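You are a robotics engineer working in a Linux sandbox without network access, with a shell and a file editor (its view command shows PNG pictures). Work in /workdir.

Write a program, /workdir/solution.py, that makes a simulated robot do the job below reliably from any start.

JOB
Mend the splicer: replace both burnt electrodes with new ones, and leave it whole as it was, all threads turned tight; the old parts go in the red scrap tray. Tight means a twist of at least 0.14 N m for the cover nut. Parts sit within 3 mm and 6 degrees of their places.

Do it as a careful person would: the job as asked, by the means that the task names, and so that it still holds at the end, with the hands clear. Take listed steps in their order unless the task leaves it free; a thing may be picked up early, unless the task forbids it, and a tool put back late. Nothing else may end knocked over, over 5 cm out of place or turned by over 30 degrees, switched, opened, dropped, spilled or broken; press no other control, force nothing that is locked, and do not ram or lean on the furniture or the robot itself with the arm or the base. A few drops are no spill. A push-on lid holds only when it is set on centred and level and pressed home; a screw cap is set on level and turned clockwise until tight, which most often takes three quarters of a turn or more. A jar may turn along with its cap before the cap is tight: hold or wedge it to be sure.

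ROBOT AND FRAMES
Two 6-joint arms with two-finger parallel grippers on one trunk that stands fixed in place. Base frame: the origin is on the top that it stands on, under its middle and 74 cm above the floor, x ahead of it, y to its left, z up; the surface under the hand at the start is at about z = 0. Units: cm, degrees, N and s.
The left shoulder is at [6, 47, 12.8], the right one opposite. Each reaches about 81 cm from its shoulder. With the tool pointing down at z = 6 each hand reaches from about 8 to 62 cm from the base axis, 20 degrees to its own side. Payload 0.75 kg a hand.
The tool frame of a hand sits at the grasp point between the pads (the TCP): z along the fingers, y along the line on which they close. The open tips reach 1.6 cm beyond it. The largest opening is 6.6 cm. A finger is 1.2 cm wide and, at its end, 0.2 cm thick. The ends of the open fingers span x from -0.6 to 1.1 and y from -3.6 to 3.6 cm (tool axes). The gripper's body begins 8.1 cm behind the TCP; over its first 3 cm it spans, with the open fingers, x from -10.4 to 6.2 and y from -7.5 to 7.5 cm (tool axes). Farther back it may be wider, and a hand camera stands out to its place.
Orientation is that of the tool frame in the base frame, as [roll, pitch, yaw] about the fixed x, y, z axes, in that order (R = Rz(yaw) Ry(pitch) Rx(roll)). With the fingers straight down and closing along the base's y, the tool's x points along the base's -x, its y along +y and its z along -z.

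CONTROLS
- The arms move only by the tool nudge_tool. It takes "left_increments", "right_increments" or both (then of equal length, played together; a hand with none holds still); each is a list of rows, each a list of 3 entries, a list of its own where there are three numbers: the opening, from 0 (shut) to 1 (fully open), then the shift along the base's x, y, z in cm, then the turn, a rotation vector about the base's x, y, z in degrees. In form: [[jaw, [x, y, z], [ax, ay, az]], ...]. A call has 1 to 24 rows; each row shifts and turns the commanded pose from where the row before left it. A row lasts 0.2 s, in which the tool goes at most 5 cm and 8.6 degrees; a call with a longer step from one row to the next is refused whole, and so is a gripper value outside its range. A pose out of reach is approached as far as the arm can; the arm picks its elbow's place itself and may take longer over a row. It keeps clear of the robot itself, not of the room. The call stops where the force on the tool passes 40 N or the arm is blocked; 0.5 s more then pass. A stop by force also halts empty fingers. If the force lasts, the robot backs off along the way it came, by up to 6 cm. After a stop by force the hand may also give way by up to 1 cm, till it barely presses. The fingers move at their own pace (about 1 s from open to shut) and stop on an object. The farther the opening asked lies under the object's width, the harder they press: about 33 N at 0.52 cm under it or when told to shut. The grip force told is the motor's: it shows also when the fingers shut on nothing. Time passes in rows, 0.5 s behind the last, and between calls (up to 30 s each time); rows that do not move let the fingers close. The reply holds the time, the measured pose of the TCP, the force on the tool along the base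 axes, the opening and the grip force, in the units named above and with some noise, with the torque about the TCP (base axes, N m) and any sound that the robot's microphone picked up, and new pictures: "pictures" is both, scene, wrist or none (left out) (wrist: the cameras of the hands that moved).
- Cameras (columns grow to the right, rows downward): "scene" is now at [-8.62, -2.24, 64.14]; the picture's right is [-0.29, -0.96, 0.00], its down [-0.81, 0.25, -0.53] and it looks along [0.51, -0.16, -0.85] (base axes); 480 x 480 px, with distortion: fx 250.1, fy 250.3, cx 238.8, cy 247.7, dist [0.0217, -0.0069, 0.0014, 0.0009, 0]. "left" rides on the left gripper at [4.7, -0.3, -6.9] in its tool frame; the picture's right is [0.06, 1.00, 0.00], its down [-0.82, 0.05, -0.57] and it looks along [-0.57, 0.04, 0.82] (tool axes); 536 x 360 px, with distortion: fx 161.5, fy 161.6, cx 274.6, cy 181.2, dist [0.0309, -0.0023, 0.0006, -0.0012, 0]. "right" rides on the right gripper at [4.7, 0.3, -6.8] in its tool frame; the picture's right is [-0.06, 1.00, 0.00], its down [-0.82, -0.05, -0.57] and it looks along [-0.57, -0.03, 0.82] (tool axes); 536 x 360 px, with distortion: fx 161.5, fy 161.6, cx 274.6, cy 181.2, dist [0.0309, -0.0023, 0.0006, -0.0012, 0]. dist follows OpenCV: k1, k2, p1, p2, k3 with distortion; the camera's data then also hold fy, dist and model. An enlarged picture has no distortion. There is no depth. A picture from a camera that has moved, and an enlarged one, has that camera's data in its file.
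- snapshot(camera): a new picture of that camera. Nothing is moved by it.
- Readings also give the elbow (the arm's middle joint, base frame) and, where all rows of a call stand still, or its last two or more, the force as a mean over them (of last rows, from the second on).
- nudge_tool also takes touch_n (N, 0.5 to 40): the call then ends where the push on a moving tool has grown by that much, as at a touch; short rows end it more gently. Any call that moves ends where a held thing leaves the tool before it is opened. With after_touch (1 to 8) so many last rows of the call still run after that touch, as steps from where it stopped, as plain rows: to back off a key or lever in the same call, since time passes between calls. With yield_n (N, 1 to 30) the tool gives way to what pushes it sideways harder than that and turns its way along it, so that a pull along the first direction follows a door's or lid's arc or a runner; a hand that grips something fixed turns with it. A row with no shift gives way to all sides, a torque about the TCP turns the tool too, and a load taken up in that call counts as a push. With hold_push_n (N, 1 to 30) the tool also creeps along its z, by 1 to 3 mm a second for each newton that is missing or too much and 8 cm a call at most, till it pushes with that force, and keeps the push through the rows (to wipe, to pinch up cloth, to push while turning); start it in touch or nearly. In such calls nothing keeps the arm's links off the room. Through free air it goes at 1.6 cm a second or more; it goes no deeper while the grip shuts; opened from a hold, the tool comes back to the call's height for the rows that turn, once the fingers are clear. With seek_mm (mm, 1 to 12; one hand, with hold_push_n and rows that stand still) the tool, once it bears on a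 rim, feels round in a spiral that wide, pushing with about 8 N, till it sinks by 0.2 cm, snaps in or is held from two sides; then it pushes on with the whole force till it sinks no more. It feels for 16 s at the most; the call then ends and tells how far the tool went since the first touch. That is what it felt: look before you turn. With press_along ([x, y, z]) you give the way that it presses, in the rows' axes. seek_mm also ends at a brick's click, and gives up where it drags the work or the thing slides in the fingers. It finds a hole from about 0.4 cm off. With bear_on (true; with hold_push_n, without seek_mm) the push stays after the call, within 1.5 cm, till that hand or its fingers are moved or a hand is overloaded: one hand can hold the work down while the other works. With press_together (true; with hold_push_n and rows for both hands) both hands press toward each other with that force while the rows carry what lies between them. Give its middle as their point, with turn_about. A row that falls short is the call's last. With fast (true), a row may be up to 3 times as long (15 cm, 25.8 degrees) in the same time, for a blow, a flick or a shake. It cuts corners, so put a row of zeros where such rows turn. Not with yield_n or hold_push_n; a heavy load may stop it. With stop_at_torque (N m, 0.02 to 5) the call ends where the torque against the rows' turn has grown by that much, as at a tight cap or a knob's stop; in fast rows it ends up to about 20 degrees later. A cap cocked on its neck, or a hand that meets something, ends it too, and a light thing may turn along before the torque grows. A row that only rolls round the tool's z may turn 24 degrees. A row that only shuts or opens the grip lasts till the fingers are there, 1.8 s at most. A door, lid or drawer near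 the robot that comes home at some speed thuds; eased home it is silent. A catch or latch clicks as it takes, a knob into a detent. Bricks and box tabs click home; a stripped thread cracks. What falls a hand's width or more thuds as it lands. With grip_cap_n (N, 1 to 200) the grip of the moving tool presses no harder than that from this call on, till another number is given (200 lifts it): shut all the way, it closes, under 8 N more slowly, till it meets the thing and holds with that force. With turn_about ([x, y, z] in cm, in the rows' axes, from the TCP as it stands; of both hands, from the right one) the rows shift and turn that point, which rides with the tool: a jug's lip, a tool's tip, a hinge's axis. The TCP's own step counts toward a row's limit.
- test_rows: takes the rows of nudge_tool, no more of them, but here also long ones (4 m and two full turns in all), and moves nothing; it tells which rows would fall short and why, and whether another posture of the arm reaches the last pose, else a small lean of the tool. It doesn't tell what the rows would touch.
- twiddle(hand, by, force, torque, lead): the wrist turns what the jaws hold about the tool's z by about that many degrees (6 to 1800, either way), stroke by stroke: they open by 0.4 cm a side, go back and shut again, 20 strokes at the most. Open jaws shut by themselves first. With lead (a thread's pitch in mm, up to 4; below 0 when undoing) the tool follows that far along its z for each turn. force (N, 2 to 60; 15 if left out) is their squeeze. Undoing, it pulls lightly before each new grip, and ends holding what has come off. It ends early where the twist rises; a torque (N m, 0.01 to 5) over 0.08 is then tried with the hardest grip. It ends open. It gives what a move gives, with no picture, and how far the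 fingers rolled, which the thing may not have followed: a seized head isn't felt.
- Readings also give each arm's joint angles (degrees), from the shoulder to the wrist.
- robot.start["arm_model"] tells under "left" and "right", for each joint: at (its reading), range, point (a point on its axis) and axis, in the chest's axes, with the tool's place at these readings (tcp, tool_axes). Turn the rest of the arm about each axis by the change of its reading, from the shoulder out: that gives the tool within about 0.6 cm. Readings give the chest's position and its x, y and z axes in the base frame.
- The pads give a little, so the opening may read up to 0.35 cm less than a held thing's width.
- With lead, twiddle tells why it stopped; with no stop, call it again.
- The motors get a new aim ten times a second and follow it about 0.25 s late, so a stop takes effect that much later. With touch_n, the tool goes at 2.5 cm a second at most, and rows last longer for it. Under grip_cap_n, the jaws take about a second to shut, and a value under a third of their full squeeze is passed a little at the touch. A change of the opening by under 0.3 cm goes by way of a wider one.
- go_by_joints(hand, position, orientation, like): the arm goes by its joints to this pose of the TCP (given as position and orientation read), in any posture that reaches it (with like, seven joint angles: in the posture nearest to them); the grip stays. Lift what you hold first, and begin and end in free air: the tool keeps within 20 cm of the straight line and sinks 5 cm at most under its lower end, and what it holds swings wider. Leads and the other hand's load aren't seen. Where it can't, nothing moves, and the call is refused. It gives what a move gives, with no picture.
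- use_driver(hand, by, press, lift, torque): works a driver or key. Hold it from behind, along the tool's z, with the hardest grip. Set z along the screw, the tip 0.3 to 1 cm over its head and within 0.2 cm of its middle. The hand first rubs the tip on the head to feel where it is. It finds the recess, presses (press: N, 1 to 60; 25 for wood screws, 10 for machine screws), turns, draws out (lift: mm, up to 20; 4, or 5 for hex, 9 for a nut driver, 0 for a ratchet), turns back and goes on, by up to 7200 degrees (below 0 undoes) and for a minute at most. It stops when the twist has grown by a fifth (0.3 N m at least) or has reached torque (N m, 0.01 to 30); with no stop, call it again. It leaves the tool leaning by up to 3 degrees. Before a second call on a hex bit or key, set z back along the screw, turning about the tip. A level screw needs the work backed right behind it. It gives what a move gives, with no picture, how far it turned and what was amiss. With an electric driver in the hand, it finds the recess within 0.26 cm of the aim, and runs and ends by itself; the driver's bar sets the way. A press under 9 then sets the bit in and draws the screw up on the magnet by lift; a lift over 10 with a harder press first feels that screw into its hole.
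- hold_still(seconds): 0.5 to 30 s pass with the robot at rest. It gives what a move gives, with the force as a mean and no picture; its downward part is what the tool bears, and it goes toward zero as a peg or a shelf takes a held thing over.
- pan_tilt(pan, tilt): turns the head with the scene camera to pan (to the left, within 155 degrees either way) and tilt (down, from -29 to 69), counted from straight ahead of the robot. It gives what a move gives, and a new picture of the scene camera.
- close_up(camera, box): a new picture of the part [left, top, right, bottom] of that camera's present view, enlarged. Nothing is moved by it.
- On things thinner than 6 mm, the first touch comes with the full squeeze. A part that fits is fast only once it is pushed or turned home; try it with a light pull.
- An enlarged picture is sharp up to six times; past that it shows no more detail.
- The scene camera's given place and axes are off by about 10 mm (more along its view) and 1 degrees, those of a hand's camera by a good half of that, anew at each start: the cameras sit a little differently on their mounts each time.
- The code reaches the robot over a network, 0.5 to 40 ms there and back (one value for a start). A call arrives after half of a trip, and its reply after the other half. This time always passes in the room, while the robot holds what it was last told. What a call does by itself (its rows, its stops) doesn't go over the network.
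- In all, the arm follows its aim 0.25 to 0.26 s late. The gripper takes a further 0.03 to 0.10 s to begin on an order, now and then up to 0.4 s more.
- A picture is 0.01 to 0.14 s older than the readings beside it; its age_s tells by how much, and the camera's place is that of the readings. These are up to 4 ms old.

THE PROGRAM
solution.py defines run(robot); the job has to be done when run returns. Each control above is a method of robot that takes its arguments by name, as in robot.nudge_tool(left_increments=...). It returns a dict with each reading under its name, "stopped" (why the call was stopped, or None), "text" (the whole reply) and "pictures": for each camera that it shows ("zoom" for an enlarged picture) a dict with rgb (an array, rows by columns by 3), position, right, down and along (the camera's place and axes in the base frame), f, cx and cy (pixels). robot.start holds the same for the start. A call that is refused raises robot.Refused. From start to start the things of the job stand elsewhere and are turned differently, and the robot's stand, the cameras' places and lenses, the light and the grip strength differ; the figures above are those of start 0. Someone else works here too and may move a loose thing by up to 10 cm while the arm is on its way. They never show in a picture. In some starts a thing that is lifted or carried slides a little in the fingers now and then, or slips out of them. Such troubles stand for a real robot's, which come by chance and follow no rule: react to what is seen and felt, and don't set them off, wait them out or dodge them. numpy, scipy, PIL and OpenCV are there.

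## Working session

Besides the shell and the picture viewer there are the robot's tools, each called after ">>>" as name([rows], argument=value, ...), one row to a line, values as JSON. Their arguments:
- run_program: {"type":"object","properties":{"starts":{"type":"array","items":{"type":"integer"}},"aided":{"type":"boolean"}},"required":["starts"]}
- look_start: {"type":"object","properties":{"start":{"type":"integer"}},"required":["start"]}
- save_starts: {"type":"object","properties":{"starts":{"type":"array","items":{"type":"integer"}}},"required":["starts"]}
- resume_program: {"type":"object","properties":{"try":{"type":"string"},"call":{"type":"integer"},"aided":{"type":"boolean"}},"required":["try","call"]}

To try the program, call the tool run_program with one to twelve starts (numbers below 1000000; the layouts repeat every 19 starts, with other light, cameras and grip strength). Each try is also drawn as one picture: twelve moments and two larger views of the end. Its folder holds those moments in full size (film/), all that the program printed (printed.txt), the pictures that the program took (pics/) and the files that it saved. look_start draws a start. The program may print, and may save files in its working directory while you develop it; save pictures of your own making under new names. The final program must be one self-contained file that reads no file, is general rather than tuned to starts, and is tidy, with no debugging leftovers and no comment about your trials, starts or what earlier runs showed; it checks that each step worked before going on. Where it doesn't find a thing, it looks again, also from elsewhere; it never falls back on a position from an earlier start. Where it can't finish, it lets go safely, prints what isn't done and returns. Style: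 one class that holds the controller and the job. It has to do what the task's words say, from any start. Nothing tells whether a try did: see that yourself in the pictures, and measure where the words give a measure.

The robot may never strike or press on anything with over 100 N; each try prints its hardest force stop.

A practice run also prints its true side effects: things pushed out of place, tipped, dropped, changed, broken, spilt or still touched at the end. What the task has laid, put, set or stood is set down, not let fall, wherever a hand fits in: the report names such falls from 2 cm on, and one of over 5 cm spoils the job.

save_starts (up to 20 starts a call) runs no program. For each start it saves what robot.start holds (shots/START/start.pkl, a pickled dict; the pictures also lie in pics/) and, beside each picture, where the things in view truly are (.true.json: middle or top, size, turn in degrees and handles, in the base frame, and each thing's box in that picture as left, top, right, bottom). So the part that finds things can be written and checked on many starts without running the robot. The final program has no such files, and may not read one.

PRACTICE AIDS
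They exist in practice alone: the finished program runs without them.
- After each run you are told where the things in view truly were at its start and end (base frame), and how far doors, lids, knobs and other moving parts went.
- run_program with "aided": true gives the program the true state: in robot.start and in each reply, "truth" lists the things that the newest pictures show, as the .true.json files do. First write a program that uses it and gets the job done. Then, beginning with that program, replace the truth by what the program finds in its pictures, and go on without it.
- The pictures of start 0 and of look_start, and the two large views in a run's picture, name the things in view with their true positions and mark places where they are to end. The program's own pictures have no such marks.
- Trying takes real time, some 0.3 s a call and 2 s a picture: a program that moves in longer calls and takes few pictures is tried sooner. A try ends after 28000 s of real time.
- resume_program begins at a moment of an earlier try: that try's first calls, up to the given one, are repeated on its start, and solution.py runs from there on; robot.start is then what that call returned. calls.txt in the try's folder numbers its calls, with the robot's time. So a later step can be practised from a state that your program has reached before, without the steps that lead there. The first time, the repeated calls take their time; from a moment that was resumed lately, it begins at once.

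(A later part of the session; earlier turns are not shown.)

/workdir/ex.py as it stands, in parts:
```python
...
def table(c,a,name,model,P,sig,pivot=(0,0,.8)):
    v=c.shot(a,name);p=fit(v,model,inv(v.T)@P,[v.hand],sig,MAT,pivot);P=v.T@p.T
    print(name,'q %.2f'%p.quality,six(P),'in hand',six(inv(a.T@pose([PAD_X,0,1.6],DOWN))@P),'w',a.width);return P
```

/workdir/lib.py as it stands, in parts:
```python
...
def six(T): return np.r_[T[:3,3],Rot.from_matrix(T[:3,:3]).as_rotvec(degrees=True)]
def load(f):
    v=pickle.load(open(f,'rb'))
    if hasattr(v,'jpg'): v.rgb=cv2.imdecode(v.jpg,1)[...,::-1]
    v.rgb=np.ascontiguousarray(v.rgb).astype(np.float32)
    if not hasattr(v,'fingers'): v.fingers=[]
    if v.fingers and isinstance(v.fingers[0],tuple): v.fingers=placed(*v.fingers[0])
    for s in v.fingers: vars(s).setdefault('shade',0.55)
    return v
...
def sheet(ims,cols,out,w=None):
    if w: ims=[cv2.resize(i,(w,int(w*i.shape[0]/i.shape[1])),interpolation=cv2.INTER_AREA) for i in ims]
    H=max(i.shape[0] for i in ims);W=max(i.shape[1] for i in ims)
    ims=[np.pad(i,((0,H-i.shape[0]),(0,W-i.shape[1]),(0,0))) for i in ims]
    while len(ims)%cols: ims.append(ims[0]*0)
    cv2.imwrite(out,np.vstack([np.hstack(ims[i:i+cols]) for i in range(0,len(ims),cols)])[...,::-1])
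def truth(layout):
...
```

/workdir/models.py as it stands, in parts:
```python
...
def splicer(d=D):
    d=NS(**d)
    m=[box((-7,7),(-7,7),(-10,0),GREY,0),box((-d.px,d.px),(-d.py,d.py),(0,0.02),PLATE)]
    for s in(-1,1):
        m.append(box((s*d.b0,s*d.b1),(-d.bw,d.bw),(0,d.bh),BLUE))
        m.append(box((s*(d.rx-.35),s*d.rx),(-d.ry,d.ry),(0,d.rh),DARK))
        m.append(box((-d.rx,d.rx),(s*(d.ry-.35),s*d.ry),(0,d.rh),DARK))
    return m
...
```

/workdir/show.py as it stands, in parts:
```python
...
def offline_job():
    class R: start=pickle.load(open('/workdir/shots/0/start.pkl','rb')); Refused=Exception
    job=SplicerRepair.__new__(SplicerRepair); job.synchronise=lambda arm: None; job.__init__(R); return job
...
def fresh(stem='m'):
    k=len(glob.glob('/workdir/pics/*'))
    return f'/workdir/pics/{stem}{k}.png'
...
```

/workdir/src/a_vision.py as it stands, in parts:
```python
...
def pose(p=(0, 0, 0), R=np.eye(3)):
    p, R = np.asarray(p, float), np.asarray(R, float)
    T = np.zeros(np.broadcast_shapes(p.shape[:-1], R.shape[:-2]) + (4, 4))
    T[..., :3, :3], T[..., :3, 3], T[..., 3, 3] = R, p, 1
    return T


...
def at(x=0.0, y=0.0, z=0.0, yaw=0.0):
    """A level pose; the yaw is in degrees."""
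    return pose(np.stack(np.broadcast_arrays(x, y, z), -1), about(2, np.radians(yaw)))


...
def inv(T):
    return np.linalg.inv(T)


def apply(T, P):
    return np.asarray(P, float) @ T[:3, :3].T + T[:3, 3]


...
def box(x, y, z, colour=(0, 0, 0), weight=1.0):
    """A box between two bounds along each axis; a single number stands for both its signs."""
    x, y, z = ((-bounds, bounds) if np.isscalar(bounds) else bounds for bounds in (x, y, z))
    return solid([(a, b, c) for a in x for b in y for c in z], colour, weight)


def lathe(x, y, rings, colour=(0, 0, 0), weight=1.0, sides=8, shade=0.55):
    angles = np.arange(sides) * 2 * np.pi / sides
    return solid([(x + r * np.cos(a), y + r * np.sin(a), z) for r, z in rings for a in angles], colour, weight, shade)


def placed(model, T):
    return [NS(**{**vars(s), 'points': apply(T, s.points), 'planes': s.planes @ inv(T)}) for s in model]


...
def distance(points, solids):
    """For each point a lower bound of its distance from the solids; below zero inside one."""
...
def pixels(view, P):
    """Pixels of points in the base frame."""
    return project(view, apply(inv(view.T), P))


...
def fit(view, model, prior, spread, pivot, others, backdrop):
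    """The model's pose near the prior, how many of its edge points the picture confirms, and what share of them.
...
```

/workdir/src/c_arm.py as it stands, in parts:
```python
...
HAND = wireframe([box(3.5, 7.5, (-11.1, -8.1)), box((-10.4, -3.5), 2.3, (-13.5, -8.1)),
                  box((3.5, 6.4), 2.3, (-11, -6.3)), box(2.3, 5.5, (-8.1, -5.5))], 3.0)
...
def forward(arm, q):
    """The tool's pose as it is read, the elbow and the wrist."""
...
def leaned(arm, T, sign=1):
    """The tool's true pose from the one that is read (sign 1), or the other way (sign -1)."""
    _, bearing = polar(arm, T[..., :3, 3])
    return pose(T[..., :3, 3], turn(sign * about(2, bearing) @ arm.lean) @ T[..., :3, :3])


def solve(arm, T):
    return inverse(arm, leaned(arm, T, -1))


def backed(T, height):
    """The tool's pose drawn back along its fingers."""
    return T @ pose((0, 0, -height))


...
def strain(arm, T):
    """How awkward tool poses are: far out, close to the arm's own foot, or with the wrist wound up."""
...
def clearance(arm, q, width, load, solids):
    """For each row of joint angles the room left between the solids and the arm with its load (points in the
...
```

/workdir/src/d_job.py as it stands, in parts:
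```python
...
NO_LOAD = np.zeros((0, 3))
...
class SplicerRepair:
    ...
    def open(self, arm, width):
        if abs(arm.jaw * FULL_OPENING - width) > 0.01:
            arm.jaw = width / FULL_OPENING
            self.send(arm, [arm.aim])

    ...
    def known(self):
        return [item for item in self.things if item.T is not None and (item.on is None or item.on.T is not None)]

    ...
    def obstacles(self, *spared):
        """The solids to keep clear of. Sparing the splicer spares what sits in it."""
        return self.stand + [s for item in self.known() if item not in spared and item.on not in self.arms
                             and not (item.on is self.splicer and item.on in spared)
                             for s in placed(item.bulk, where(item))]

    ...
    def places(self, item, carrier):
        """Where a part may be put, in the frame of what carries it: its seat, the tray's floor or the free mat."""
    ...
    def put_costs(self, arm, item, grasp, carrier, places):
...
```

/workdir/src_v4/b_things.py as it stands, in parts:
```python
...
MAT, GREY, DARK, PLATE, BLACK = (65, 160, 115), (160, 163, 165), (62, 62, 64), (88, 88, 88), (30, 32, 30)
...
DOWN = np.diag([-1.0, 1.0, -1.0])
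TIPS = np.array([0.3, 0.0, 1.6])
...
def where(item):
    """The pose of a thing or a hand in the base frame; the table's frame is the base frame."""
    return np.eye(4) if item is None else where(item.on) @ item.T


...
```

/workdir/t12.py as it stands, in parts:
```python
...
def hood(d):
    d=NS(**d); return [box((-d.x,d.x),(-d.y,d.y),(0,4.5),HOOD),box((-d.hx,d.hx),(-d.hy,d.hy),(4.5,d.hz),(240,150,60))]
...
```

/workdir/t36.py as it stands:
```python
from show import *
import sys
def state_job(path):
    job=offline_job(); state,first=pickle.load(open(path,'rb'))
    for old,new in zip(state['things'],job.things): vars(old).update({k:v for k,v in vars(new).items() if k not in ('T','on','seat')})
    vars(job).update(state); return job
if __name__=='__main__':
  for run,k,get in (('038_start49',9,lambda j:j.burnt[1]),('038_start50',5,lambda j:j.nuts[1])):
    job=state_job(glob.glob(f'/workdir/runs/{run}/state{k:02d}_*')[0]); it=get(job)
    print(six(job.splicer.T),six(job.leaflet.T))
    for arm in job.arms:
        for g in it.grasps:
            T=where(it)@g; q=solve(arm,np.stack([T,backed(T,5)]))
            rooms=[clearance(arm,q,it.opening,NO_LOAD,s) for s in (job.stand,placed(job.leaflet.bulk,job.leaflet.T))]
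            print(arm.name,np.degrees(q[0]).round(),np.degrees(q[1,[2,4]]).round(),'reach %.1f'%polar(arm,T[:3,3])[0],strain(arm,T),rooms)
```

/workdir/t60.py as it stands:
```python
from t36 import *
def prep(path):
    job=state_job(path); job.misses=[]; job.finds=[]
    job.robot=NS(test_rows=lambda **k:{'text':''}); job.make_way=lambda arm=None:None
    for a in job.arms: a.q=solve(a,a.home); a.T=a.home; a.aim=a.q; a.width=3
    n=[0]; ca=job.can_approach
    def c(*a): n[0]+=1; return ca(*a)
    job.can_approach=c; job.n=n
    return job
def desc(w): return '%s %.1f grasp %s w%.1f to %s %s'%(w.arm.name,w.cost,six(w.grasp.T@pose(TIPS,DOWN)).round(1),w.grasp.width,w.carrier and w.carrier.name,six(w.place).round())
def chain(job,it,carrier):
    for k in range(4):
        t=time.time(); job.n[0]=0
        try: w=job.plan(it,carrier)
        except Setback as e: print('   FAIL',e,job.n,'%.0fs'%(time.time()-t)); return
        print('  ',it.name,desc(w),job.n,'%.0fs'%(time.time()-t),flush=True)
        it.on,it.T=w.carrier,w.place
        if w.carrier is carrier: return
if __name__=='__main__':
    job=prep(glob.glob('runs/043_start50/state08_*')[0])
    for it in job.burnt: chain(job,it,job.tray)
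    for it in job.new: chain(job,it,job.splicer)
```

```bash
cd /workdir && sed -i 's/job.misses=\[\]; job.finds=\[\]/job.misses=[]; job.finds=[]; job.barred=set()/' t60.py && cat > t70.py <<'EOF'
from t60 import *
job=prep(glob.glob('runs/046_start88/state11_*')[0]); L,R=job.arms; it=job.new[1]
print({t.name:six(where(t)).round(1).tolist() for t in job.known() if t.on is not job.splicer}, np.degrees(R.lean),np.degrees(L.lean))
P=job.table.places; 
print('     '+' '.join('%3d'%y for y in P[0,::3,1] if -30<y<25))
spots=job.places(it,None)
best={}
for g in it.grasps:
    c=job.put_costs(R,it,g,None,spots)
    for s,k in zip(spots,c):
        key=(round(s[0,3]),round(s[1,3])); best[key]=min(best.get(key,np.inf),k+g.cost)
for i in range(0,len(P),3):
    x=P[i,0,0]
    if -5<x<62: print('%3d  '%x+' '.join(('%3.0f'%best[(round(x),round(P[i,j,1]))] if (round(x),round(P[i,j,1])) in best else ' .%d'%min(job.table.room[i,j],9)) for j in range(0,len(P),3) if -30<P[i,j,1]<25))
EOF
python3 t70.py; python3 show.py 046_start88 $(grep -m1 -o "chart v[0-9]*" runs/046_start88/log.txt | tr -dc 0-9)r w=700
```

```text
{'leaflet': [14.5, -13.5, 0.0, 0.0, 0.0, 85.5], 'splicer': [40.9, -13.2, 9.2, -0.0, 0.0, 105.1], 'scrap tray': [35.6, 22.5, 0.0, 0.0, 0.0, -89.8], 'electrode holder': [49.5, 19.2, 0.0, 0.0, 0.0, -89.8], 'second new electrode': [40.6, 10.2, -0.0, -0.1, -0.1, 176.0], 'wind hood': [39.0, -33.9, -0.1, 0.0, -0.1, 0.3], 'mirror bridge': [39.1, -49.0, -0.1, -0.1, 0.0, 90.2], 'first cover nut': [48.5, -46.1, -0.7, 0.2, 0.2, 90.0], 'second cover nut': [30.3, -46.0, -0.7, 0.0, 0.2, 89.9], 'first electrode cover': [-3.0, -16.0, -0.1, 0.5, -0.3, -90.3], 'second electrode cover': [51.1, -54.9, -0.0, 0.4, 0.3, -179.9], 'first burnt electrode': [35.9, 23.7, 0.1, -0.0, -0.4, 116.9], 'second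 burnt electrode': [34.6, 19.9, -0.0, -0.2, -0.5, 95.0]} [-2.1  -0.66  0.  ] [-0.29 -2.73  0.  ]
     -28 -25 -22 -19 -16 -13 -10  -7  -4  -1   2   5   8  11  14  17  20  23
 -3    7   5  .3  .0  .0  .0  .3  .2  .0  .0  .0  .1  .3 inf inf  55  68  93
  0   .6  .6  .3  .2  .2  .2  .3  .2  .0  .0  .0  .0  .3 inf inf inf inf  93
  3   .3  .3  .4  .4  .4  .4  .5  .2  .0  .0  .0  .1  .3  .6 inf inf inf inf
  6   .0  .1  .1  .1  .1  .1  .2  .2  .2  .1  .1  .2  .3  .4 inf inf inf inf
  9   .0  .0  .0  .0  .0  .0  .0  .0  .0  .0  .0  .0  .1  .4 inf inf inf inf
 12   .0  .0  .0  .0  .0  .0  .0  .0  .0  .0  .0  .0  .1  .4 inf inf inf inf
 15   .0  .0  .0  .0  .0  .0  .0  .0  .0  .0  .0  .0  .1  .4 inf inf inf inf
 18   .0  .0  .0  .0  .0  .0  .0  .0  .0  .0  .0  .0  .1  .4 inf inf inf inf
 21   .0  .0  .0  .0  .0  .0  .0  .0  .0  .0  .0  .0  .1  .4 inf inf inf inf
 24   .0  .0  .0  .0  .0  .0  .0  .0  .0  .0  .0  .0  .2  .4 inf inf inf inf
 27   .0  .0  .0  .0  .0  .0  .0  .0  .0  .0  .0  .0  .2  .2  .3  .4  .4  .4
 30   .2  .2  .2  .2  .2  .1  .1  .1  .1  .1  .0  .0  .0  .0  .2  .1  .1  .1
 33   .2  .4  .2  .2  .1  .1  .0  .1  .4  .3  .3  .3  .3  .3  .3  .0  .0  .0
 36   .2  .2  .0  .0  .0  .0  .0  .0  .3 inf inf inf  .5  .5  .3  .0  .0  .0
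 39   .2  .1  .0  .0  .0  .0  .0  .0  .3 inf inf inf  .2  .2  .3  .0  .0  .0
 42   .2  .0  .0  .0  .0  .0  .0  .0  .2  .5 inf  .5  .2  .0  .3  .0  .0  .0
 45   .2  .0  .0  .0  .0  .0  .0  .0  .1  .4 inf  .5  .3  .3  .2  .1  .1  .1
 48   .3  .1  .0  .0  .0  .0  .0  .0  .1  .4 inf inf inf  .4  .1  .0  .0  .0
 51   .4  .1  .0  .0  .0  .0  .0  .0  .1  .4 inf inf inf  .4  .2  .0  .0  .0
 54    7  .2  .0  .0  .0  .0  .0  .0  .1  .4 inf inf inf  .5  .2  .0  .0  .0
 57   10  .2  .0  .0  .0  .0  .0  .0  .1  .4 inf inf inf  .5  .3  .3  .3  .3
 60   .3  .3  .0  .0  .1  .1  .2  .2  .3  .4  .4  .4  .4  .4  .4  .4  .4  .4
/workdir/pics/m37.png
```

View /workdir/pics/m37.png

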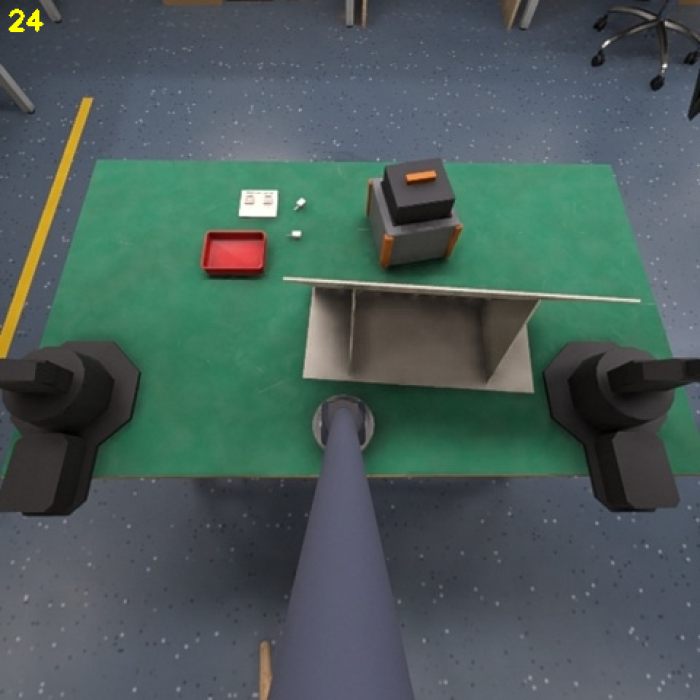

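```bash
cd /workdir && cat > t71.py <<'EOF'
from t60 import *
job=prep(glob.glob('runs/046_start88/state11_*')[0]); L,R=job.arms; it=job.new[1]
job.splicer.T[2,3]=10
def rooms(A,T,w):
    q=solve(A,np.stack([T,backed(T,5)])); out={}
    for o in (job.leaflet,job.splicer):
        Tt,e,wr=forward(A,q); Tt=leaned(A,Tt); S=placed(o.bulk,o.T)
        out[o.name[:4]]=(clearance(A,q,w,NO_LOAD,S).round(1).tolist(), 'hand %.1f'%distance(apply(Tt[0],HAND),S).min(), 'fore %.1f'%distance(np.linspace(e[0],wr[0],12),S).min(),'wrist %.1f'%distance(np.linspace(wr[0],backed(Tt[0],13)[:3,3],12),S).min())
    return out
for x,y in ((33,-1),(33,2),(36,-1),(36,2),(36,5),(33,5),(39,2),(36,8),(39,8)):
    res=[]
    for yaw in range(0,360,15):
        for g in it.grasps:
            T=at(x,y,0,yaw)@g.T; st=strain(R,T)
            if np.isfinite(st):
                q=solve(R,np.stack([T,backed(T,5)])); room=clearance(R,q,2.3,NO_LOAD,job.obstacles(it)).min()
                res.append((room,float(st),yaw,six(g.T@pose(TIPS,DOWN))[3:].round(),T))
    res.sort(key=lambda r:-r[0]); print(x,y,len(res))
    for r in res[:3]: print('   room %.1f strain %.0f yaw %d'%r[:3],r[3],rooms(R,r[4],2.3))
EOF
python3 t71.py
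```

```text
33 -1 128
   room -0.7 strain 8 yaw 90 [0. 0. 0.] {'leaf': ([-0.7, -0.6], 'hand 4.8', 'fore 9.7', 'wrist 13.9'), 'spli': ([-0.7, 2.4], 'hand -0.1', 'fore 10.6', 'wrist 6.6')}
   room -0.7 strain 8 yaw 270 [  0.   0. 180.] {'leaf': ([-0.7, -0.6], 'hand 4.8', 'fore 9.7', 'wrist 13.9'), 'spli': ([-0.7, 2.4], 'hand -0.1', 'fore 10.6', 'wrist 6.6')}
   room -0.7 strain 7 yaw 150 [0. 0. 0.] {'leaf': ([-0.7, -0.6], 'hand 2.2', 'fore 9.7', 'wrist 13.7'), 'spli': ([-0.6, 1.6], 'hand -0.0', 'fore 10.6', 'wrist 6.5')}
33 2 122
   room -1.3 strain 12 yaw 120 [  0.   0. 180.] {'leaf': ([-1.3, -1.1], 'hand 4.3', 'fore 8.8', 'wrist 13.8'), 'spli': ([-0.8, 3.1], 'hand -0.2', 'fore 10.8', 'wrist 8.8')}
   room -1.3 strain 12 yaw 300 [0. 0. 0.] {'leaf': ([-1.3, -1.1], 'hand 4.3', 'fore 8.8', 'wrist 13.8'), 'spli': ([-0.8, 3.1], 'hand -0.2', 'fore 10.8', 'wrist 8.8')}
   room -1.3 strain 12 yaw 105 [  0.   0. 180.] {'leaf': ([-1.3, -1.1], 'hand 4.2', 'fore 8.8', 'wrist 13.8'), 'spli': ([-0.8, 3.4], 'hand -0.2', 'fore 10.8', 'wrist 8.8')}
36 -1 126
   room -0.8 strain 10 yaw 165 [0. 0. 0.] {'leaf': ([-0.3, -0.3], 'hand 4.6', 'fore 10.4', 'wrist 15.1'), 'spli': ([-0.8, 1.6], 'hand -0.2', 'fore 10.4', 'wrist 5.7')}
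   room -0.8 strain 10 yaw 345 [  0.   0. 180.] {'leaf': ([-0.3, -0.3], 'hand 4.6', 'fore 10.4', 'wrist 15.1'), 'spli': ([-0.8, 1.6], 'hand -0.2', 'fore 10.4', 'wrist 5.7')}
   room -0.8 strain 10 yaw 15 [0. 0. 0.] {'leaf': ([-0.3, -0.2], 'hand 7.6', 'fore 10.5', 'wrist 15.1'), 'spli': ([-0.8, 1.6], 'hand -0.2', 'fore 10.4', 'wrist 5.5')}
36 2 114
   room -1.0 strain 15 yaw 105 [  0.   0. 180.] {'leaf': ([-1.0, -0.9], 'hand 6.9', 'fore 9.3', 'wrist 15.1'), 'spli': ([-0.8, 2.6], 'hand -0.2', 'fore 10.4', 'wrist 8.0')}
   room -1.0 strain 15 yaw 285 [0. 0. 0.] {'leaf': ([-1.0, -0.9], 'hand 6.9', 'fore 9.3', 'wrist 15.1'), 'spli': ([-0.8, 2.6], 'hand -0.2', 'fore 10.4', 'wrist 8.0')}
   room -1.0 strain 15 yaw 90 [  0.   0. 180.] {'leaf': ([-1.0, -0.9], 'hand 7.3', 'fore 9.3', 'wrist 15.1'), 'spli': ([-0.8, 2.3], 'hand -0.2', 'fore 10.4', 'wrist 8.0')}
36 5 64
   room -0.1 strain 21 yaw 135 [  0. -25.   0.] {'leaf': ([0.0, 0.5], 'hand 8.1', 'fore 11.1', 'wrist 14.8'), 'spli': ([-0.1, 0.1], 'hand 0.5', 'fore 7.9', 'wrist 5.5')}
   room -0.1 strain 21 yaw 315 [ 39.  -0. 176.] {'leaf': ([0.0, 0.5], 'hand 8.1', 'fore 11.1', 'wrist 14.8'), 'spli': ([-0.1, 0.1], 'hand 0.5', 'fore 7.9', 'wrist 5.5')}
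   room -0.2 strain 20 yaw 75 [  0. -25.   0.] {'leaf': ([-0.2, 0.0], 'hand 5.2', 'fore 10.7', 'wrist 13.9'), 'spli': ([-0.1, 0.1], 'hand 0.5', 'fore 8.8', 'wrist 5.5')}
33 5 64
   room 0.1 strain 17 yaw 120 [  0. -25.   0.] {'leaf': ([0.1, 0.7], 'hand 6.1', 'fore 11.2', 'wrist 13.9'), 'spli': ([0.5, 0.4], 'hand 1.1', 'fore 8.5', 'wrist 5.6')}
   room 0.1 strain 17 yaw 300 [ 39.  -0. 176.] {'leaf': ([0.1, 0.7], 'hand 6.1', 'fore 11.2', 'wrist 13.9'), 'spli': ([0.5, 0.4], 'hand 1.1', 'fore 8.5', 'wrist 5.6')}
   room 0.0 strain 17 yaw 105 [  0. -25.   0.] {'leaf': ([0.0, 0.4], 'hand 5.5', 'fore 11.0', 'wrist 13.9'), 'spli': ([0.7, 0.6], 'hand 1.3', 'fore 8.4', 'wrist 5.4')}
39 2 64
   room -1.3 strain 18 yaw 15 [  0. -25.   0.] {'leaf': ([-1.2, -1.3], 'hand 5.1', 'fore 8.9', 'wrist 13.5'), 'spli': ([-0.4, 1.4], 'hand 0.2', 'fore 10.0', 'wrist 7.5')}
   room -1.3 strain 18 yaw 195 [ 39.  -0. 176.] {'leaf': ([-1.2, -1.3], 'hand 5.1', 'fore 8.9', 'wrist 13.5'), 'spli': ([-0.4, 1.4], 'hand 0.2', 'fore 10.0', 'wrist 7.5')}
   room -1.4 strain 17 yaw 15 [-39.   0. 176.] {'leaf': ([-1.3, -1.4], 'hand 2.1', 'fore 8.8', 'wrist 12.9'), 'spli': ([-0.4, 1.2], 'hand 0.2', 'fore 9.7', 'wrist 7.5')}
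36 8 52
   room -0.3 strain 30 yaw 105 [  0. -25.   0.] {'leaf': ([-0.3, 0.4], 'hand 6.5', 'fore 10.5', 'wrist 13.9'), 'spli': ([2.8, 1.7], 'hand 3.4', 'fore 8.8', 'wrist 6.8')}
   room -0.3 strain 30 yaw 285 [ 39.  -0. 176.] {'leaf': ([-0.3, 0.4], 'hand 6.5', 'fore 10.5', 'wrist 13.9'), 'spli': ([2.8, 1.7], 'hand 3.4', 'fore 8.8', 'wrist 6.8')}
   room -0.4 strain 30 yaw 90 [  0. -25.   0.] {'leaf': ([-0.4, 0.1], 'hand 6.1', 'fore 10.3', 'wrist 13.9'), 'spli': ([2.6, 1.5], 'hand 3.2', 'fore 9.1', 'wrist 6.9')}
39 8 44
   room -0.1 strain 36 yaw 90 [  0. -25.   0.] {'leaf': ([-0.1, 0.5], 'hand 7.8', 'fore 10.8', 'wrist 13.9'), 'spli': ([1.8, 0.7], 'hand 2.4', 'fore 8.4', 'wrist 6.3')}
   room -0.1 strain 36 yaw 270 [ 39.  -0. 176.] {'leaf': ([-0.1, 0.5], 'hand 7.8', 'fore 10.8', 'wrist 13.9'), 'spli': ([1.8, 0.7], 'hand 2.4', 'fore 8.4', 'wrist 6.3')}
   room -0.2 strain 36 yaw 105 [  0. -25.   0.] {'leaf': ([-0.2, 0.6], 'hand 8.1', 'fore 10.7', 'wrist 15.1'), 'spli': ([2.0, 0.9], 'hand 2.6', 'fore 8.1', 'wrist 6.2')}
```

```bash
cd /workdir && cat lib.py | sed -n 1,12p; sed -n 19,40p lib.py; cat t41.py | head -20; cat > t72.py <<'EOF'
from show import *
ims=[]
for run in ('046_start88','046_start82','046_start91'):
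    for f in sorted(glob.glob(f'runs/{run}/v/0*.pkl')):
        v=load(f)
        if v.arm is None: break
    print(f,v.size,v.f,v.T[:3,3])
    for c in ((8,44,0),(2,0,0),(8,-44,0)):
        u=pixels(v,np.array(c)); x,y=u.astype(int); k=5
        pad=cv2.copyMakeBorder(v.rgb.astype(np.uint8),80,80,80,80,0)
        im=cv2.resize(pad[y+80-55:y+80+55,x+80-55:x+80+55],None,fx=4,fy=4,interpolation=cv2.INTER_CUBIC)
        S=[lathe(0,0,[(5.8,0),(5.8,.01)],sides=24)]+[s for yy in (47,-47) for s in placed([lathe(0,0,[(11.4,0),(11.4,1.2)])],at(6,yy,0,22.5))]
        for s in S:
            for p in pixels(v,s.points): cv2.circle(im,tuple(((p-[x-55,y-55]+.5)*4).astype(int)),2,(255,0,0),-1)
        ims.append(im)
out=fresh(); sheet(ims,3,out,None); print(out)
EOF
python3 t72.py
```

```text
import glob,pickle,time,json
for _f in sorted(glob.glob('/workdir/src/[a-d]_*.py')): exec(compile(open(_f).read(),_f,'exec'))
np.set_printoptions(precision=2,suppress=True,linewidth=200)
def six(T): return np.r_[T[:3,3],Rot.from_matrix(T[:3,:3]).as_rotvec(degrees=True)]
def load(f):
    v=pickle.load(open(f,'rb'))
    if hasattr(v,'jpg'): v.rgb=cv2.imdecode(v.jpg,1)[...,::-1]
    v.rgb=np.ascontiguousarray(v.rgb).astype(np.float32)
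    if not hasattr(v,'fingers'): v.fingers=[]
    if v.fingers and isinstance(v.fingers[0],tuple): v.fingers=placed(*v.fingers[0])
    for s in v.fingers: vars(s).setdefault('shade',0.55)
    return v
def wire(v,model,T,k=1,im=None,col=(255,0,255)):
    if im is None: im=cv2.resize(v.rgb.astype(np.uint8),None,fx=k,fy=k,interpolation=cv2.INTER_CUBIC)
    for s in model:
        uv=np.clip((pixels(v,apply(T,s.points))+.5)*k-.5,-5000,5000)
        for i,j,_,_ in s.edges: cv2.line(im,tuple(int(a*8) for a in uv[i]),tuple(int(a*8) for a in uv[j]),col,1,16,3)
    return im
def sheet(ims,cols,out,w=None):
    if w: ims=[cv2.resize(i,(w,int(w*i.shape[0]/i.shape[1])),interpolation=cv2.INTER_AREA) for i in ims]
    H=max(i.shape[0] for i in ims);W=max(i.shape[1] for i in ims)
    ims=[np.pad(i,((0,H-i.shape[0]),(0,W-i.shape[1]),(0,0))) for i in ims]
    while len(ims)%cols: ims.append(ims[0]*0)
    cv2.imwrite(out,np.vstack([np.hstack(ims[i:i+cols]) for i in range(0,len(ims),cols)])[...,::-1])
def truth(layout):
    T={}
    for f in glob.glob(f'/workdir/shots/{layout}/pics/*.true.json')+glob.glob(f'/workdir/runs/02[56]_start{layout+19}/*.pkl'):
        if f.endswith('pkl'): j=pickle.load(open(f,'rb')).truth or []
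        else: j=json.load(open(f)); j=j if isinstance(j,list) else j.get('things',j)
        for t in j:
            if 'centre' in t: T[(t['name'],tuple(t['centre']))]=t
    out={}
    for (n,_),t in T.items(): out.setdefault(n,[]).append(t)
    return out
from lib import *
for L in range(19):
    T=truth(L); out=[]
    def f(n):
        r=[]
        for t in T.get(n,[]):
            c=t['centre']
            if any(np.hypot(c[0]-x[0],c[1]-x[1])<1 for x in r): continue
            r.append((c[0],c[1],t.get('yaw',t.get('turn',t.get('turned',0)))))
        return ' '.join('(%4.0f %4.0f %4.0f|%2.0f %2.0f)'%(x,y,a,np.hypot(x-6,y-47),np.hypot(x-6,y+47)) for x,y,a in r)
    print('%2d'%L,'S',f('splicer body'),'T',f('red scrap tray'),'E',f('new electrode'),'L',f('leaflet')[:15],'H',f('electrode holder')[:10])
print(T['splicer body'][0])
runs/046_start88/v/003.pkl [480 480] 248.2 [-9.86 -0.01 62.82]
runs/046_start82/v/003.pkl [480 480] 238.5 [-9.86 -0.01 62.81]
runs/046_start91/v/003.pkl [480 480] 206.0 [-9.86  0.01 62.81]
/workdir/pics/m38.png
```

View /workdir/pics/m38.png

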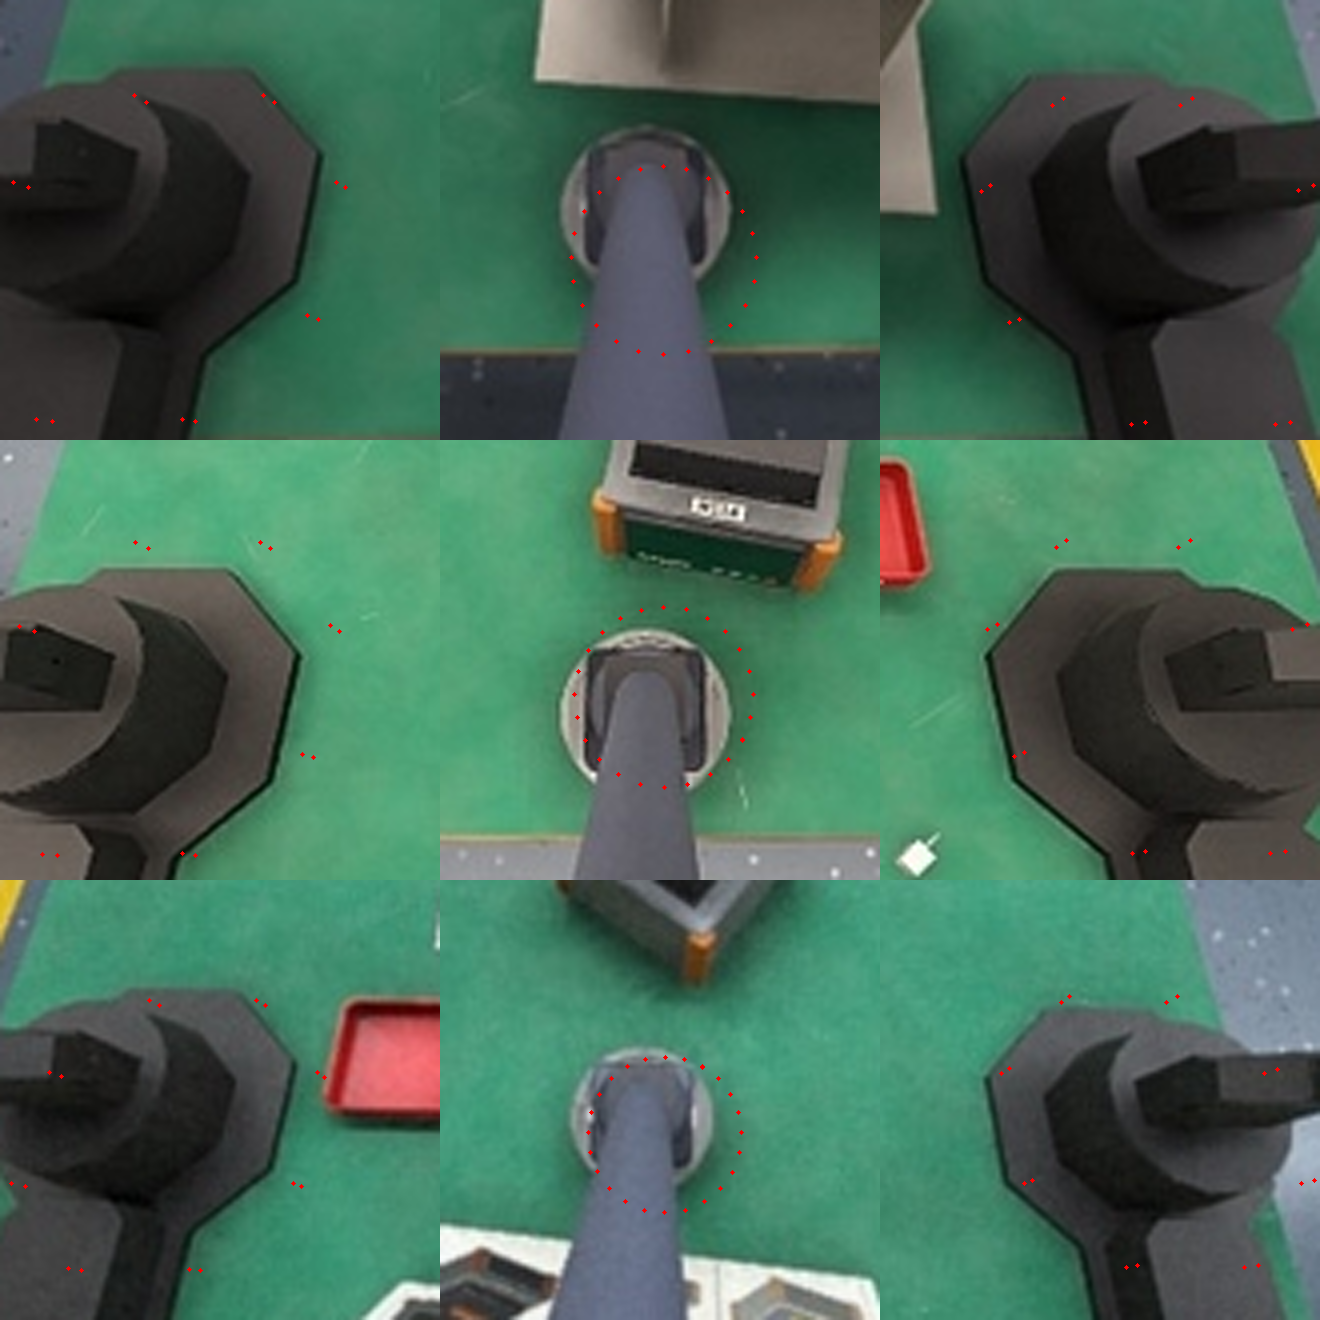

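```bash
cd /workdir && cat > t73.py <<'EOF'
from show import *
import os
job=offline_job()
def feet(r=11.4,h=1.2,dx=0.):
    foot=[lathe(0,0,[(r,0),(r,h)],DARK),lathe(0,0,[(7.8,0),(7.8,7.5)],DARK,0)]
    m=[s for yy in (47,-47) for s in placed(foot,at(6+dx,yy,0,22.5))+[box((-14,6),(yy-6.5,yy+6.5),(0,6),DARK,0)]]
    return m
if not os.path.exists('heads.pk'):
    D=[]
    for run in sorted(glob.glob('runs/04[2346]_start*')):
        for f in sorted(glob.glob(f'{run}/v/00*.pkl')):
            v=load(f)
            if v.arm is None: D.append((run,f)); break
    pickle.dump(D,open('heads.pk','wb'))
D=pickle.load(open('heads.pk','rb')); TR={L:truth(L) for L in range(19)}
def known(v,L):
    """camera correction from things at their true places"""
    out=[]
    for name,item in (('splicer body',job.splicer),('red scrap tray',job.tray),('electrode holder',job.holder)):
        ts=TR[L].get(name,[])
        if not ts: continue
        t=ts[0]; T=at(t['centre'][0],t['centre'][1],10 if item is job.splicer else 0,t['yaw'])
        model=item.model+(job.hood.model if item is job.splicer else [])
        r=max((fit(v,model,at(a,b)@T,(1.2,.05,.1,1.5),item.cue.patch,[],MAT) for a,b in ((0,0),)),key=merit)
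        if r.quality>.75: out.append((name[:7],(r.T-T)[:2,3],T[:2,3]))
    return out
if __name__=='__main__':
    res={}
    for run,f in D[int(sys.argv[1])::2][:14]:
        v=load(f); L=int(run.split('start')[1])%19; T0=v.T.copy(); line=run[5:]
        for tag,spread,pivot in (('none',None,None),('cam',(1.,1.5,1.,1.),T0[:3,3]),('gnd',(2.,1.5,.5,1.),np.array([6.,0,0]))):
            v.T=T0
            if spread:
                r=fit(v,feet(),np.eye(4),spread,pivot,[],MAT); v.T=inv(r.T)@T0; line+=' | q %.2f %s'%(r.quality,six(r.T).round(1))
            k=known(v,L); res.setdefault(tag,[]).extend(e for _,e,_ in k); line+=' %s '%tag+' '.join(str(e.round(1)) for _,e,_ in k)
        print(line,flush=True)
    for tag,E in res.items(): E=np.array(E); print(tag,len(E),'mean',E.mean(0),'std',E.std(0),'max',np.abs(E).max(0))
EOF
(python3 t73.py 0 > o0n.txt 2>&1 & sleep 20; python3 t73.py 1 > o1n.txt 2>&1; wait); cat o0n.txt o1n.txt | cut -c1-330
```

```text
042_start40 none [-0.6 -0.8] [-0.9 -0.4] [-0.6 -0.7] | q 0.79 [-1.1 -0.1 -0.  -0.   0.5  0. ] cam [ 0.4 -0.8] [ 0.3 -0.5] [ 0.5 -0.6] | q 0.77 [-1.1 -0.1 -0.1 -0.   0.   0. ] gnd [ 0.5 -0.7] [ 0.2 -0.3] [ 0.5 -0.6]
042_start46 none [-0.1 -0.2] [-0.1 -0.2] [-0.  -0.3] | q 1.00 [-0.3 -0.4 -0.3 -0.3  0.2 -0. ] cam [0.4 0.2] [0.4 0.1] [0.3 0.1] | q 1.00 [-0.3 -0.6 -0.3 -0.   0.   0.1] gnd [0.4 0.4] [0.4 0.1] [0.3 0.2]
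042_start49 none [-0.1 -1.1] [ 0.1 -1.3] | q 0.63 [-0.7 -0.7  0.3 -0.7  0.3  0.7] cam [ 0.3 -0.7] [ 0.3 -0.5] | q 0.55 [-0.7 -1.1  0.3 -0.2 -0.   1. ] gnd [ 0.4 -0.2] [ 0.3 -0.3]
042_start51 none [ 1.7 -0.8] [ 1.1 -0.5] [ 1.1 -1.5] | q 0.73 [ 0.7 -0.3  0.8 -0.1 -0.4 -0.5] cam [ 0.4 -0.5] [-0.   0.2] [ 0.4 -0.7] | q 0.77 [ 1.  -0.9  0.2 -0.  -0.  -0.5] gnd [0.5 0.2] [ 0.4 -0.2] [ 0.2 -0.4]
042_start54 none [0.6 0.6] [0.9 1. ] | q 0.88 [ 0.1  0.5  0.5  0.3 -0.1 -0. ] cam [0.3 0.3] [0.5 0.4] | q 0.88 [ 0.1  0.6  0.5  0.  -0.  -0.2] gnd [0.3 0.2] [0.5 0.2]
042_start56 none [-0.7  0.6] [-0.3  0.9] [-0.8  0.6] | q 0.82 [-1.2  0.5 -0.1  0.2  0.6  0.4] cam [0.4 0. ] [ 0.4 -0.1] [ 0.3 -0.1] | q 0.84 [-1.3  1.   0.1  0.  -0.   0.3] gnd [ 0.5 -0.4] [ 0.4 -0.2] [ 0.4 -0.4]
043_start47 none [-0.3  1.2] [0.1 1.3] [0.1 1.4] | q 0.62 [-0.7  0.6 -0.2  0.1  0.4  0.9] cam [0.4 0.4] [0.2 0.5] [0.5 0.6] | q 0.74 [-0.7  1.8 -0.3 -0.   0.   0.8] gnd [ 0.5 -0.8] [ 0.2 -0.2] [ 0.5 -0.6]
043_start51 none [ 1.7 -0.8] [ 1.1 -0.5] [ 1.1 -1.5] | q 0.87 [ 0.6 -0.   0.4  0.1 -0.3 -0.1] cam [ 0.8 -0.8] [ 0.3 -0.3] [ 0.4 -1.3] | q 0.68 [ 0.5 -0.5  0.8 -0.  -0.  -0.2] gnd [ 0.7 -0.4] [0.3 0.2] [ 0.5 -0.6]
043_start58 none [0.1 0.1] [-0.2 -0.1] [-0.2 -0. ] | q 0.58 [-0.6  0.4  0.5  0.3  0.2 -0.1] cam [ 0.4 -0.2] [ 0.3 -0.4] [ 0.4 -0.3] | q 0.70 [-0.6 -0.5  0.4  0.   0.  -0.2] gnd [0.4 0.8] [0.2 0.7] [0.4 0.7]
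043_start60 none [-0.2 -0.5] [ 0.  -0.8] [ 0.1 -0.8] | q 0.71 [-0.5 -0.5  0.2 -0.2  0.3 -0.4] cam [0.1 0. ] [ 0.3 -0.4] [ 0.4 -0.2] | q 0.73 [-0.5 -0.6  0.3  0.   0.  -0.3] gnd [0.2 0.2] [ 0.3 -0.4] [ 0.4 -0.2]
043_start62 none [-0.4 -0.6] [-0.9  0.2] [-0.7  0.5] | q 0.64 [-0.5  0.   0.   0.2  0.2 -0.8] cam [-0.  -0.4] [-0.1  0.4] [0.1 0.5] | q 0.62 [-0.1 -0.4 -0.9  0.1 -0.  -0.8] gnd [-0.  0.] [-0.1  0.1] [-0.1  0.6]
043_start64 none [0.  0.1] [0.3 0.8] [0.6 0.3] | q 0.70 [-0.1  0.4 -0.5  0.1  0.1  0.7] cam [ 0.3 -0.6] [ 0.3 -0.2] [ 0.5 -0.4] | q 0.69 [-0.4 -0.4  0.2 -0.1  0.   0.6] gnd [0.2 0.3] [0.2 1.1] [0.6 0.7]
044_start69 none [2.9 0.7] | q 0.64 [ 1.1 -0.2  1.3 -0.3 -0.6  1. ] cam [-0.   0.5] [0.2 0.1] | q 0.64 [ 1.5  0.4  0.5 -0.1 -0.   1.1] gnd [ 0.6 -0.4] [ 0.8 -0.1]
044_start71 none [0.9 0.8] [0.8 0.3] [0.1 0.3] | q 0.78 [ 0.  -0.   0.  -0.1 -0.   0.4] cam [0.9 0.6] [ 0.6 -0.1] [-0.1  0.3] | q 0.78 [-0.   0.   0.1 -0.1 -0.   0.4] gnd [0.9 0.6] [ 0.6 -0.2] [-0.1  0.3]
none 38 mean [ 0.23 -0.04] std [0.81 0.77] max [2.93 1.45]
cam 39 mean [ 0.33 -0.12] std [0.21 0.45] max [0.89 1.28]
gnd 39 mean [0.37 0.01] std [0.22 0.46] max [0.87 1.09]
042_start42 none [-1.2 -0. ] [-1.1  0.6] [-1.2  0.7] | q 1.00 [-1.   0.2 -1.4  0.3  0.6 -0.5] cam [0.4 0.2] [ 0.2 -0.2] [ 0.3 -0. ] | q 0.86 [-1.4 -0.3 -0.7  0.   0.  -0.6] gnd [0.5 0.6] [0.1 0.7] [0.6 0.8]
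042_start47 none [-0.3  1.2] [0.1 1.3] [0.1 1.4] | q 0.68 [-0.8  1.4 -0.1  0.6  0.4  1.1] cam [ 0.4 -0.4] [ 0.4 -0.1] [ 0.5 -0.3] | q 0.66 [-1.1  1.1  0.7 -0.1  0.   0.8] gnd [ 0.5 -0.1] [-0.   0.5] [0.7 0.6]
042_start50 none [-1.2 -0.6] | q 0.74 [-1.3 -0.6  0.  -0.5  0.6  0.4] cam [ 0.2 -0.5] [ 0.3 -0.3] | q 0.73 [-1.4 -0.7  0.1 -0.1 -0.   0.5] gnd [-0.1 -0.3] [-0.1 -0.6]
042_start53 none [-1.5  1.7] [-1.2  1.4] | q 0.65 [-1.9  1.3  0.6  0.7  1.   0.6] cam [0.1 0.3] [ 0.2 -0. ] | q 0.64 [-2.   1.5  0.6  0.   0.   0.3] gnd [0.2 0.1] [ 0.3 -0.1]
042_start55 none [ 0.9 -0. ] [ 0.7 -0. ] [1.2 0.1] | q 0.75 [ 0.4  0.5  0.8 -0.1 -0.1  0.4] cam [ 0.  -0.6] [ 0.3 -0.4] [-0.1 -0.7] | q 0.78 [ 0.4  0.5  0.8 -0.2  0.   0.3] gnd [ 0.  -0.7] [ 0.3 -0.4] [ 0.5 -0.7]
042_start57 none [-2.   0.8] [-1.6  1.7] | q 0.87 [-2.   0.5 -0.7  0.3  1.   0.3] cam [0.2 0.3] [0.1 0.6] [0.5 0.8] | q 0.86 [-2.2  0.3 -0.4 -0.   0.   0.2] gnd [0.4 0.5] [0.  1.2] [0.6 1.3]
043_start50 none [-1.2 -0.6] | q 0.74 [-1.3 -0.6  0.1 -0.5  0.7  0.4] cam [ 0.1 -0.5] [ 0.3 -0.3] | q 0.76 [-1.4 -0.8  0.3 -0.1  0.   0.5] gnd [-0.2 -0.1] [-0.2 -0.5]
043_start57 none [-2.   0.9] [-1.6  1.7] | q 0.87 [-2.   0.6 -0.7  0.3  1.   0.3] cam [0.2 0.3] [0.2 0.5] [0.5 0.8] | q 0.86 [-2.2  0.2 -0.4 -0.   0.   0.2] gnd [0.4 0.6] [0.  1.2] [0.6 1.3]
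043_start59 none [0.2 0.7] [0.9 0.1] [0.7 0.2] | q 0.67 [-0.3  0.2  0.1 -0.2  0.1  1.3] cam [0.3 0.1] [ 0.4 -0. ] [ 0.3 -0. ] | q 0.68 [-0.3  0.2  0.1 -0.1  0.   1.3] gnd [0.4 0.1] [ 0.4 -0. ] [ 0.4 -0.1]
043_start61 none [-0.7  0.4] [-0.5  0.3] [-0.5  0.6] | q 0.74 [-1.   0.6 -0.2  0.2  0.5  0.1] cam [ 0.3 -0.1] [ 0.3 -0.2] [ 0.5 -0. ] | q 0.74 [-1.3  0.2  0.4 -0.   0.   0. ] gnd [0.3 0.2] [0.1 0.4] [0.3 0.6]
043_start63 none [ 0. -0.] [-0.5 -0.1] [-0.2  0.3] | q 0.81 [-0.4  0.5 -0.1  0.4  0.2 -0.5] cam [ 0.5 -0.3] [ 0.3 -0.1] [ 0.4 -0.3] | q 0.85 [-0.2  0.4 -0.5  0.1  0.  -0.6] gnd [ 0.6 -0.3] [ 0.3 -0. ] [ 0.3 -0.2]
043_start67 none [ 1.1 -0.3] [1.2 0.2] [1.1 0.1] | q 0.81 [ 0.2  0.5  1.   0.4 -0.1 -0.8] cam [ 0.  -0.5] [ 0.2 -0.4] [ 0.5 -0.5] | q 0.86 [ 0.2  0.7  1.   0.1 -0.  -0.9] gnd [ 0.1 -0.6] [ 0.2 -0.5]
044_start70 none [ 2.  -0.8] [ 2.1 -1. ] [ 2.  -1.1] | q 0.62 [ 1.3 -0.4  0.6 -0.3 -0.7  0.1] cam [ 0.2 -0.6] [ 0.2 -0.4] [ 0.5 -0.4] | q 0.61 [ 1.3 -0.5  0.7 -0.1 -0.   0.1] gnd [ 0.1 -0.5] [ 0.3 -0.4] [ 0.4 -0.3]
044_start72 none [-0.1  0.2] [ 0.2 -0. ] | q 0.00 [0. 0. 0. 0. 0. 0.] cam [-0.1  0.2] [ 0.2 -0. ] | q 0.00 [0. 0. 0. 0. 0. 0.] gnd [-0.1  0.2] [ 0.2 -0. ]
none 34 mean [-0.12  0.36] std [1.15 0.75] max [2.1 1.7]
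cam 38 mean [ 0.27 -0.11] std [0.16 0.38] max [0.52 0.81]
gnd 37 mean [0.25 0.12] std [0.24 0.58] max [0.71 1.29]
```

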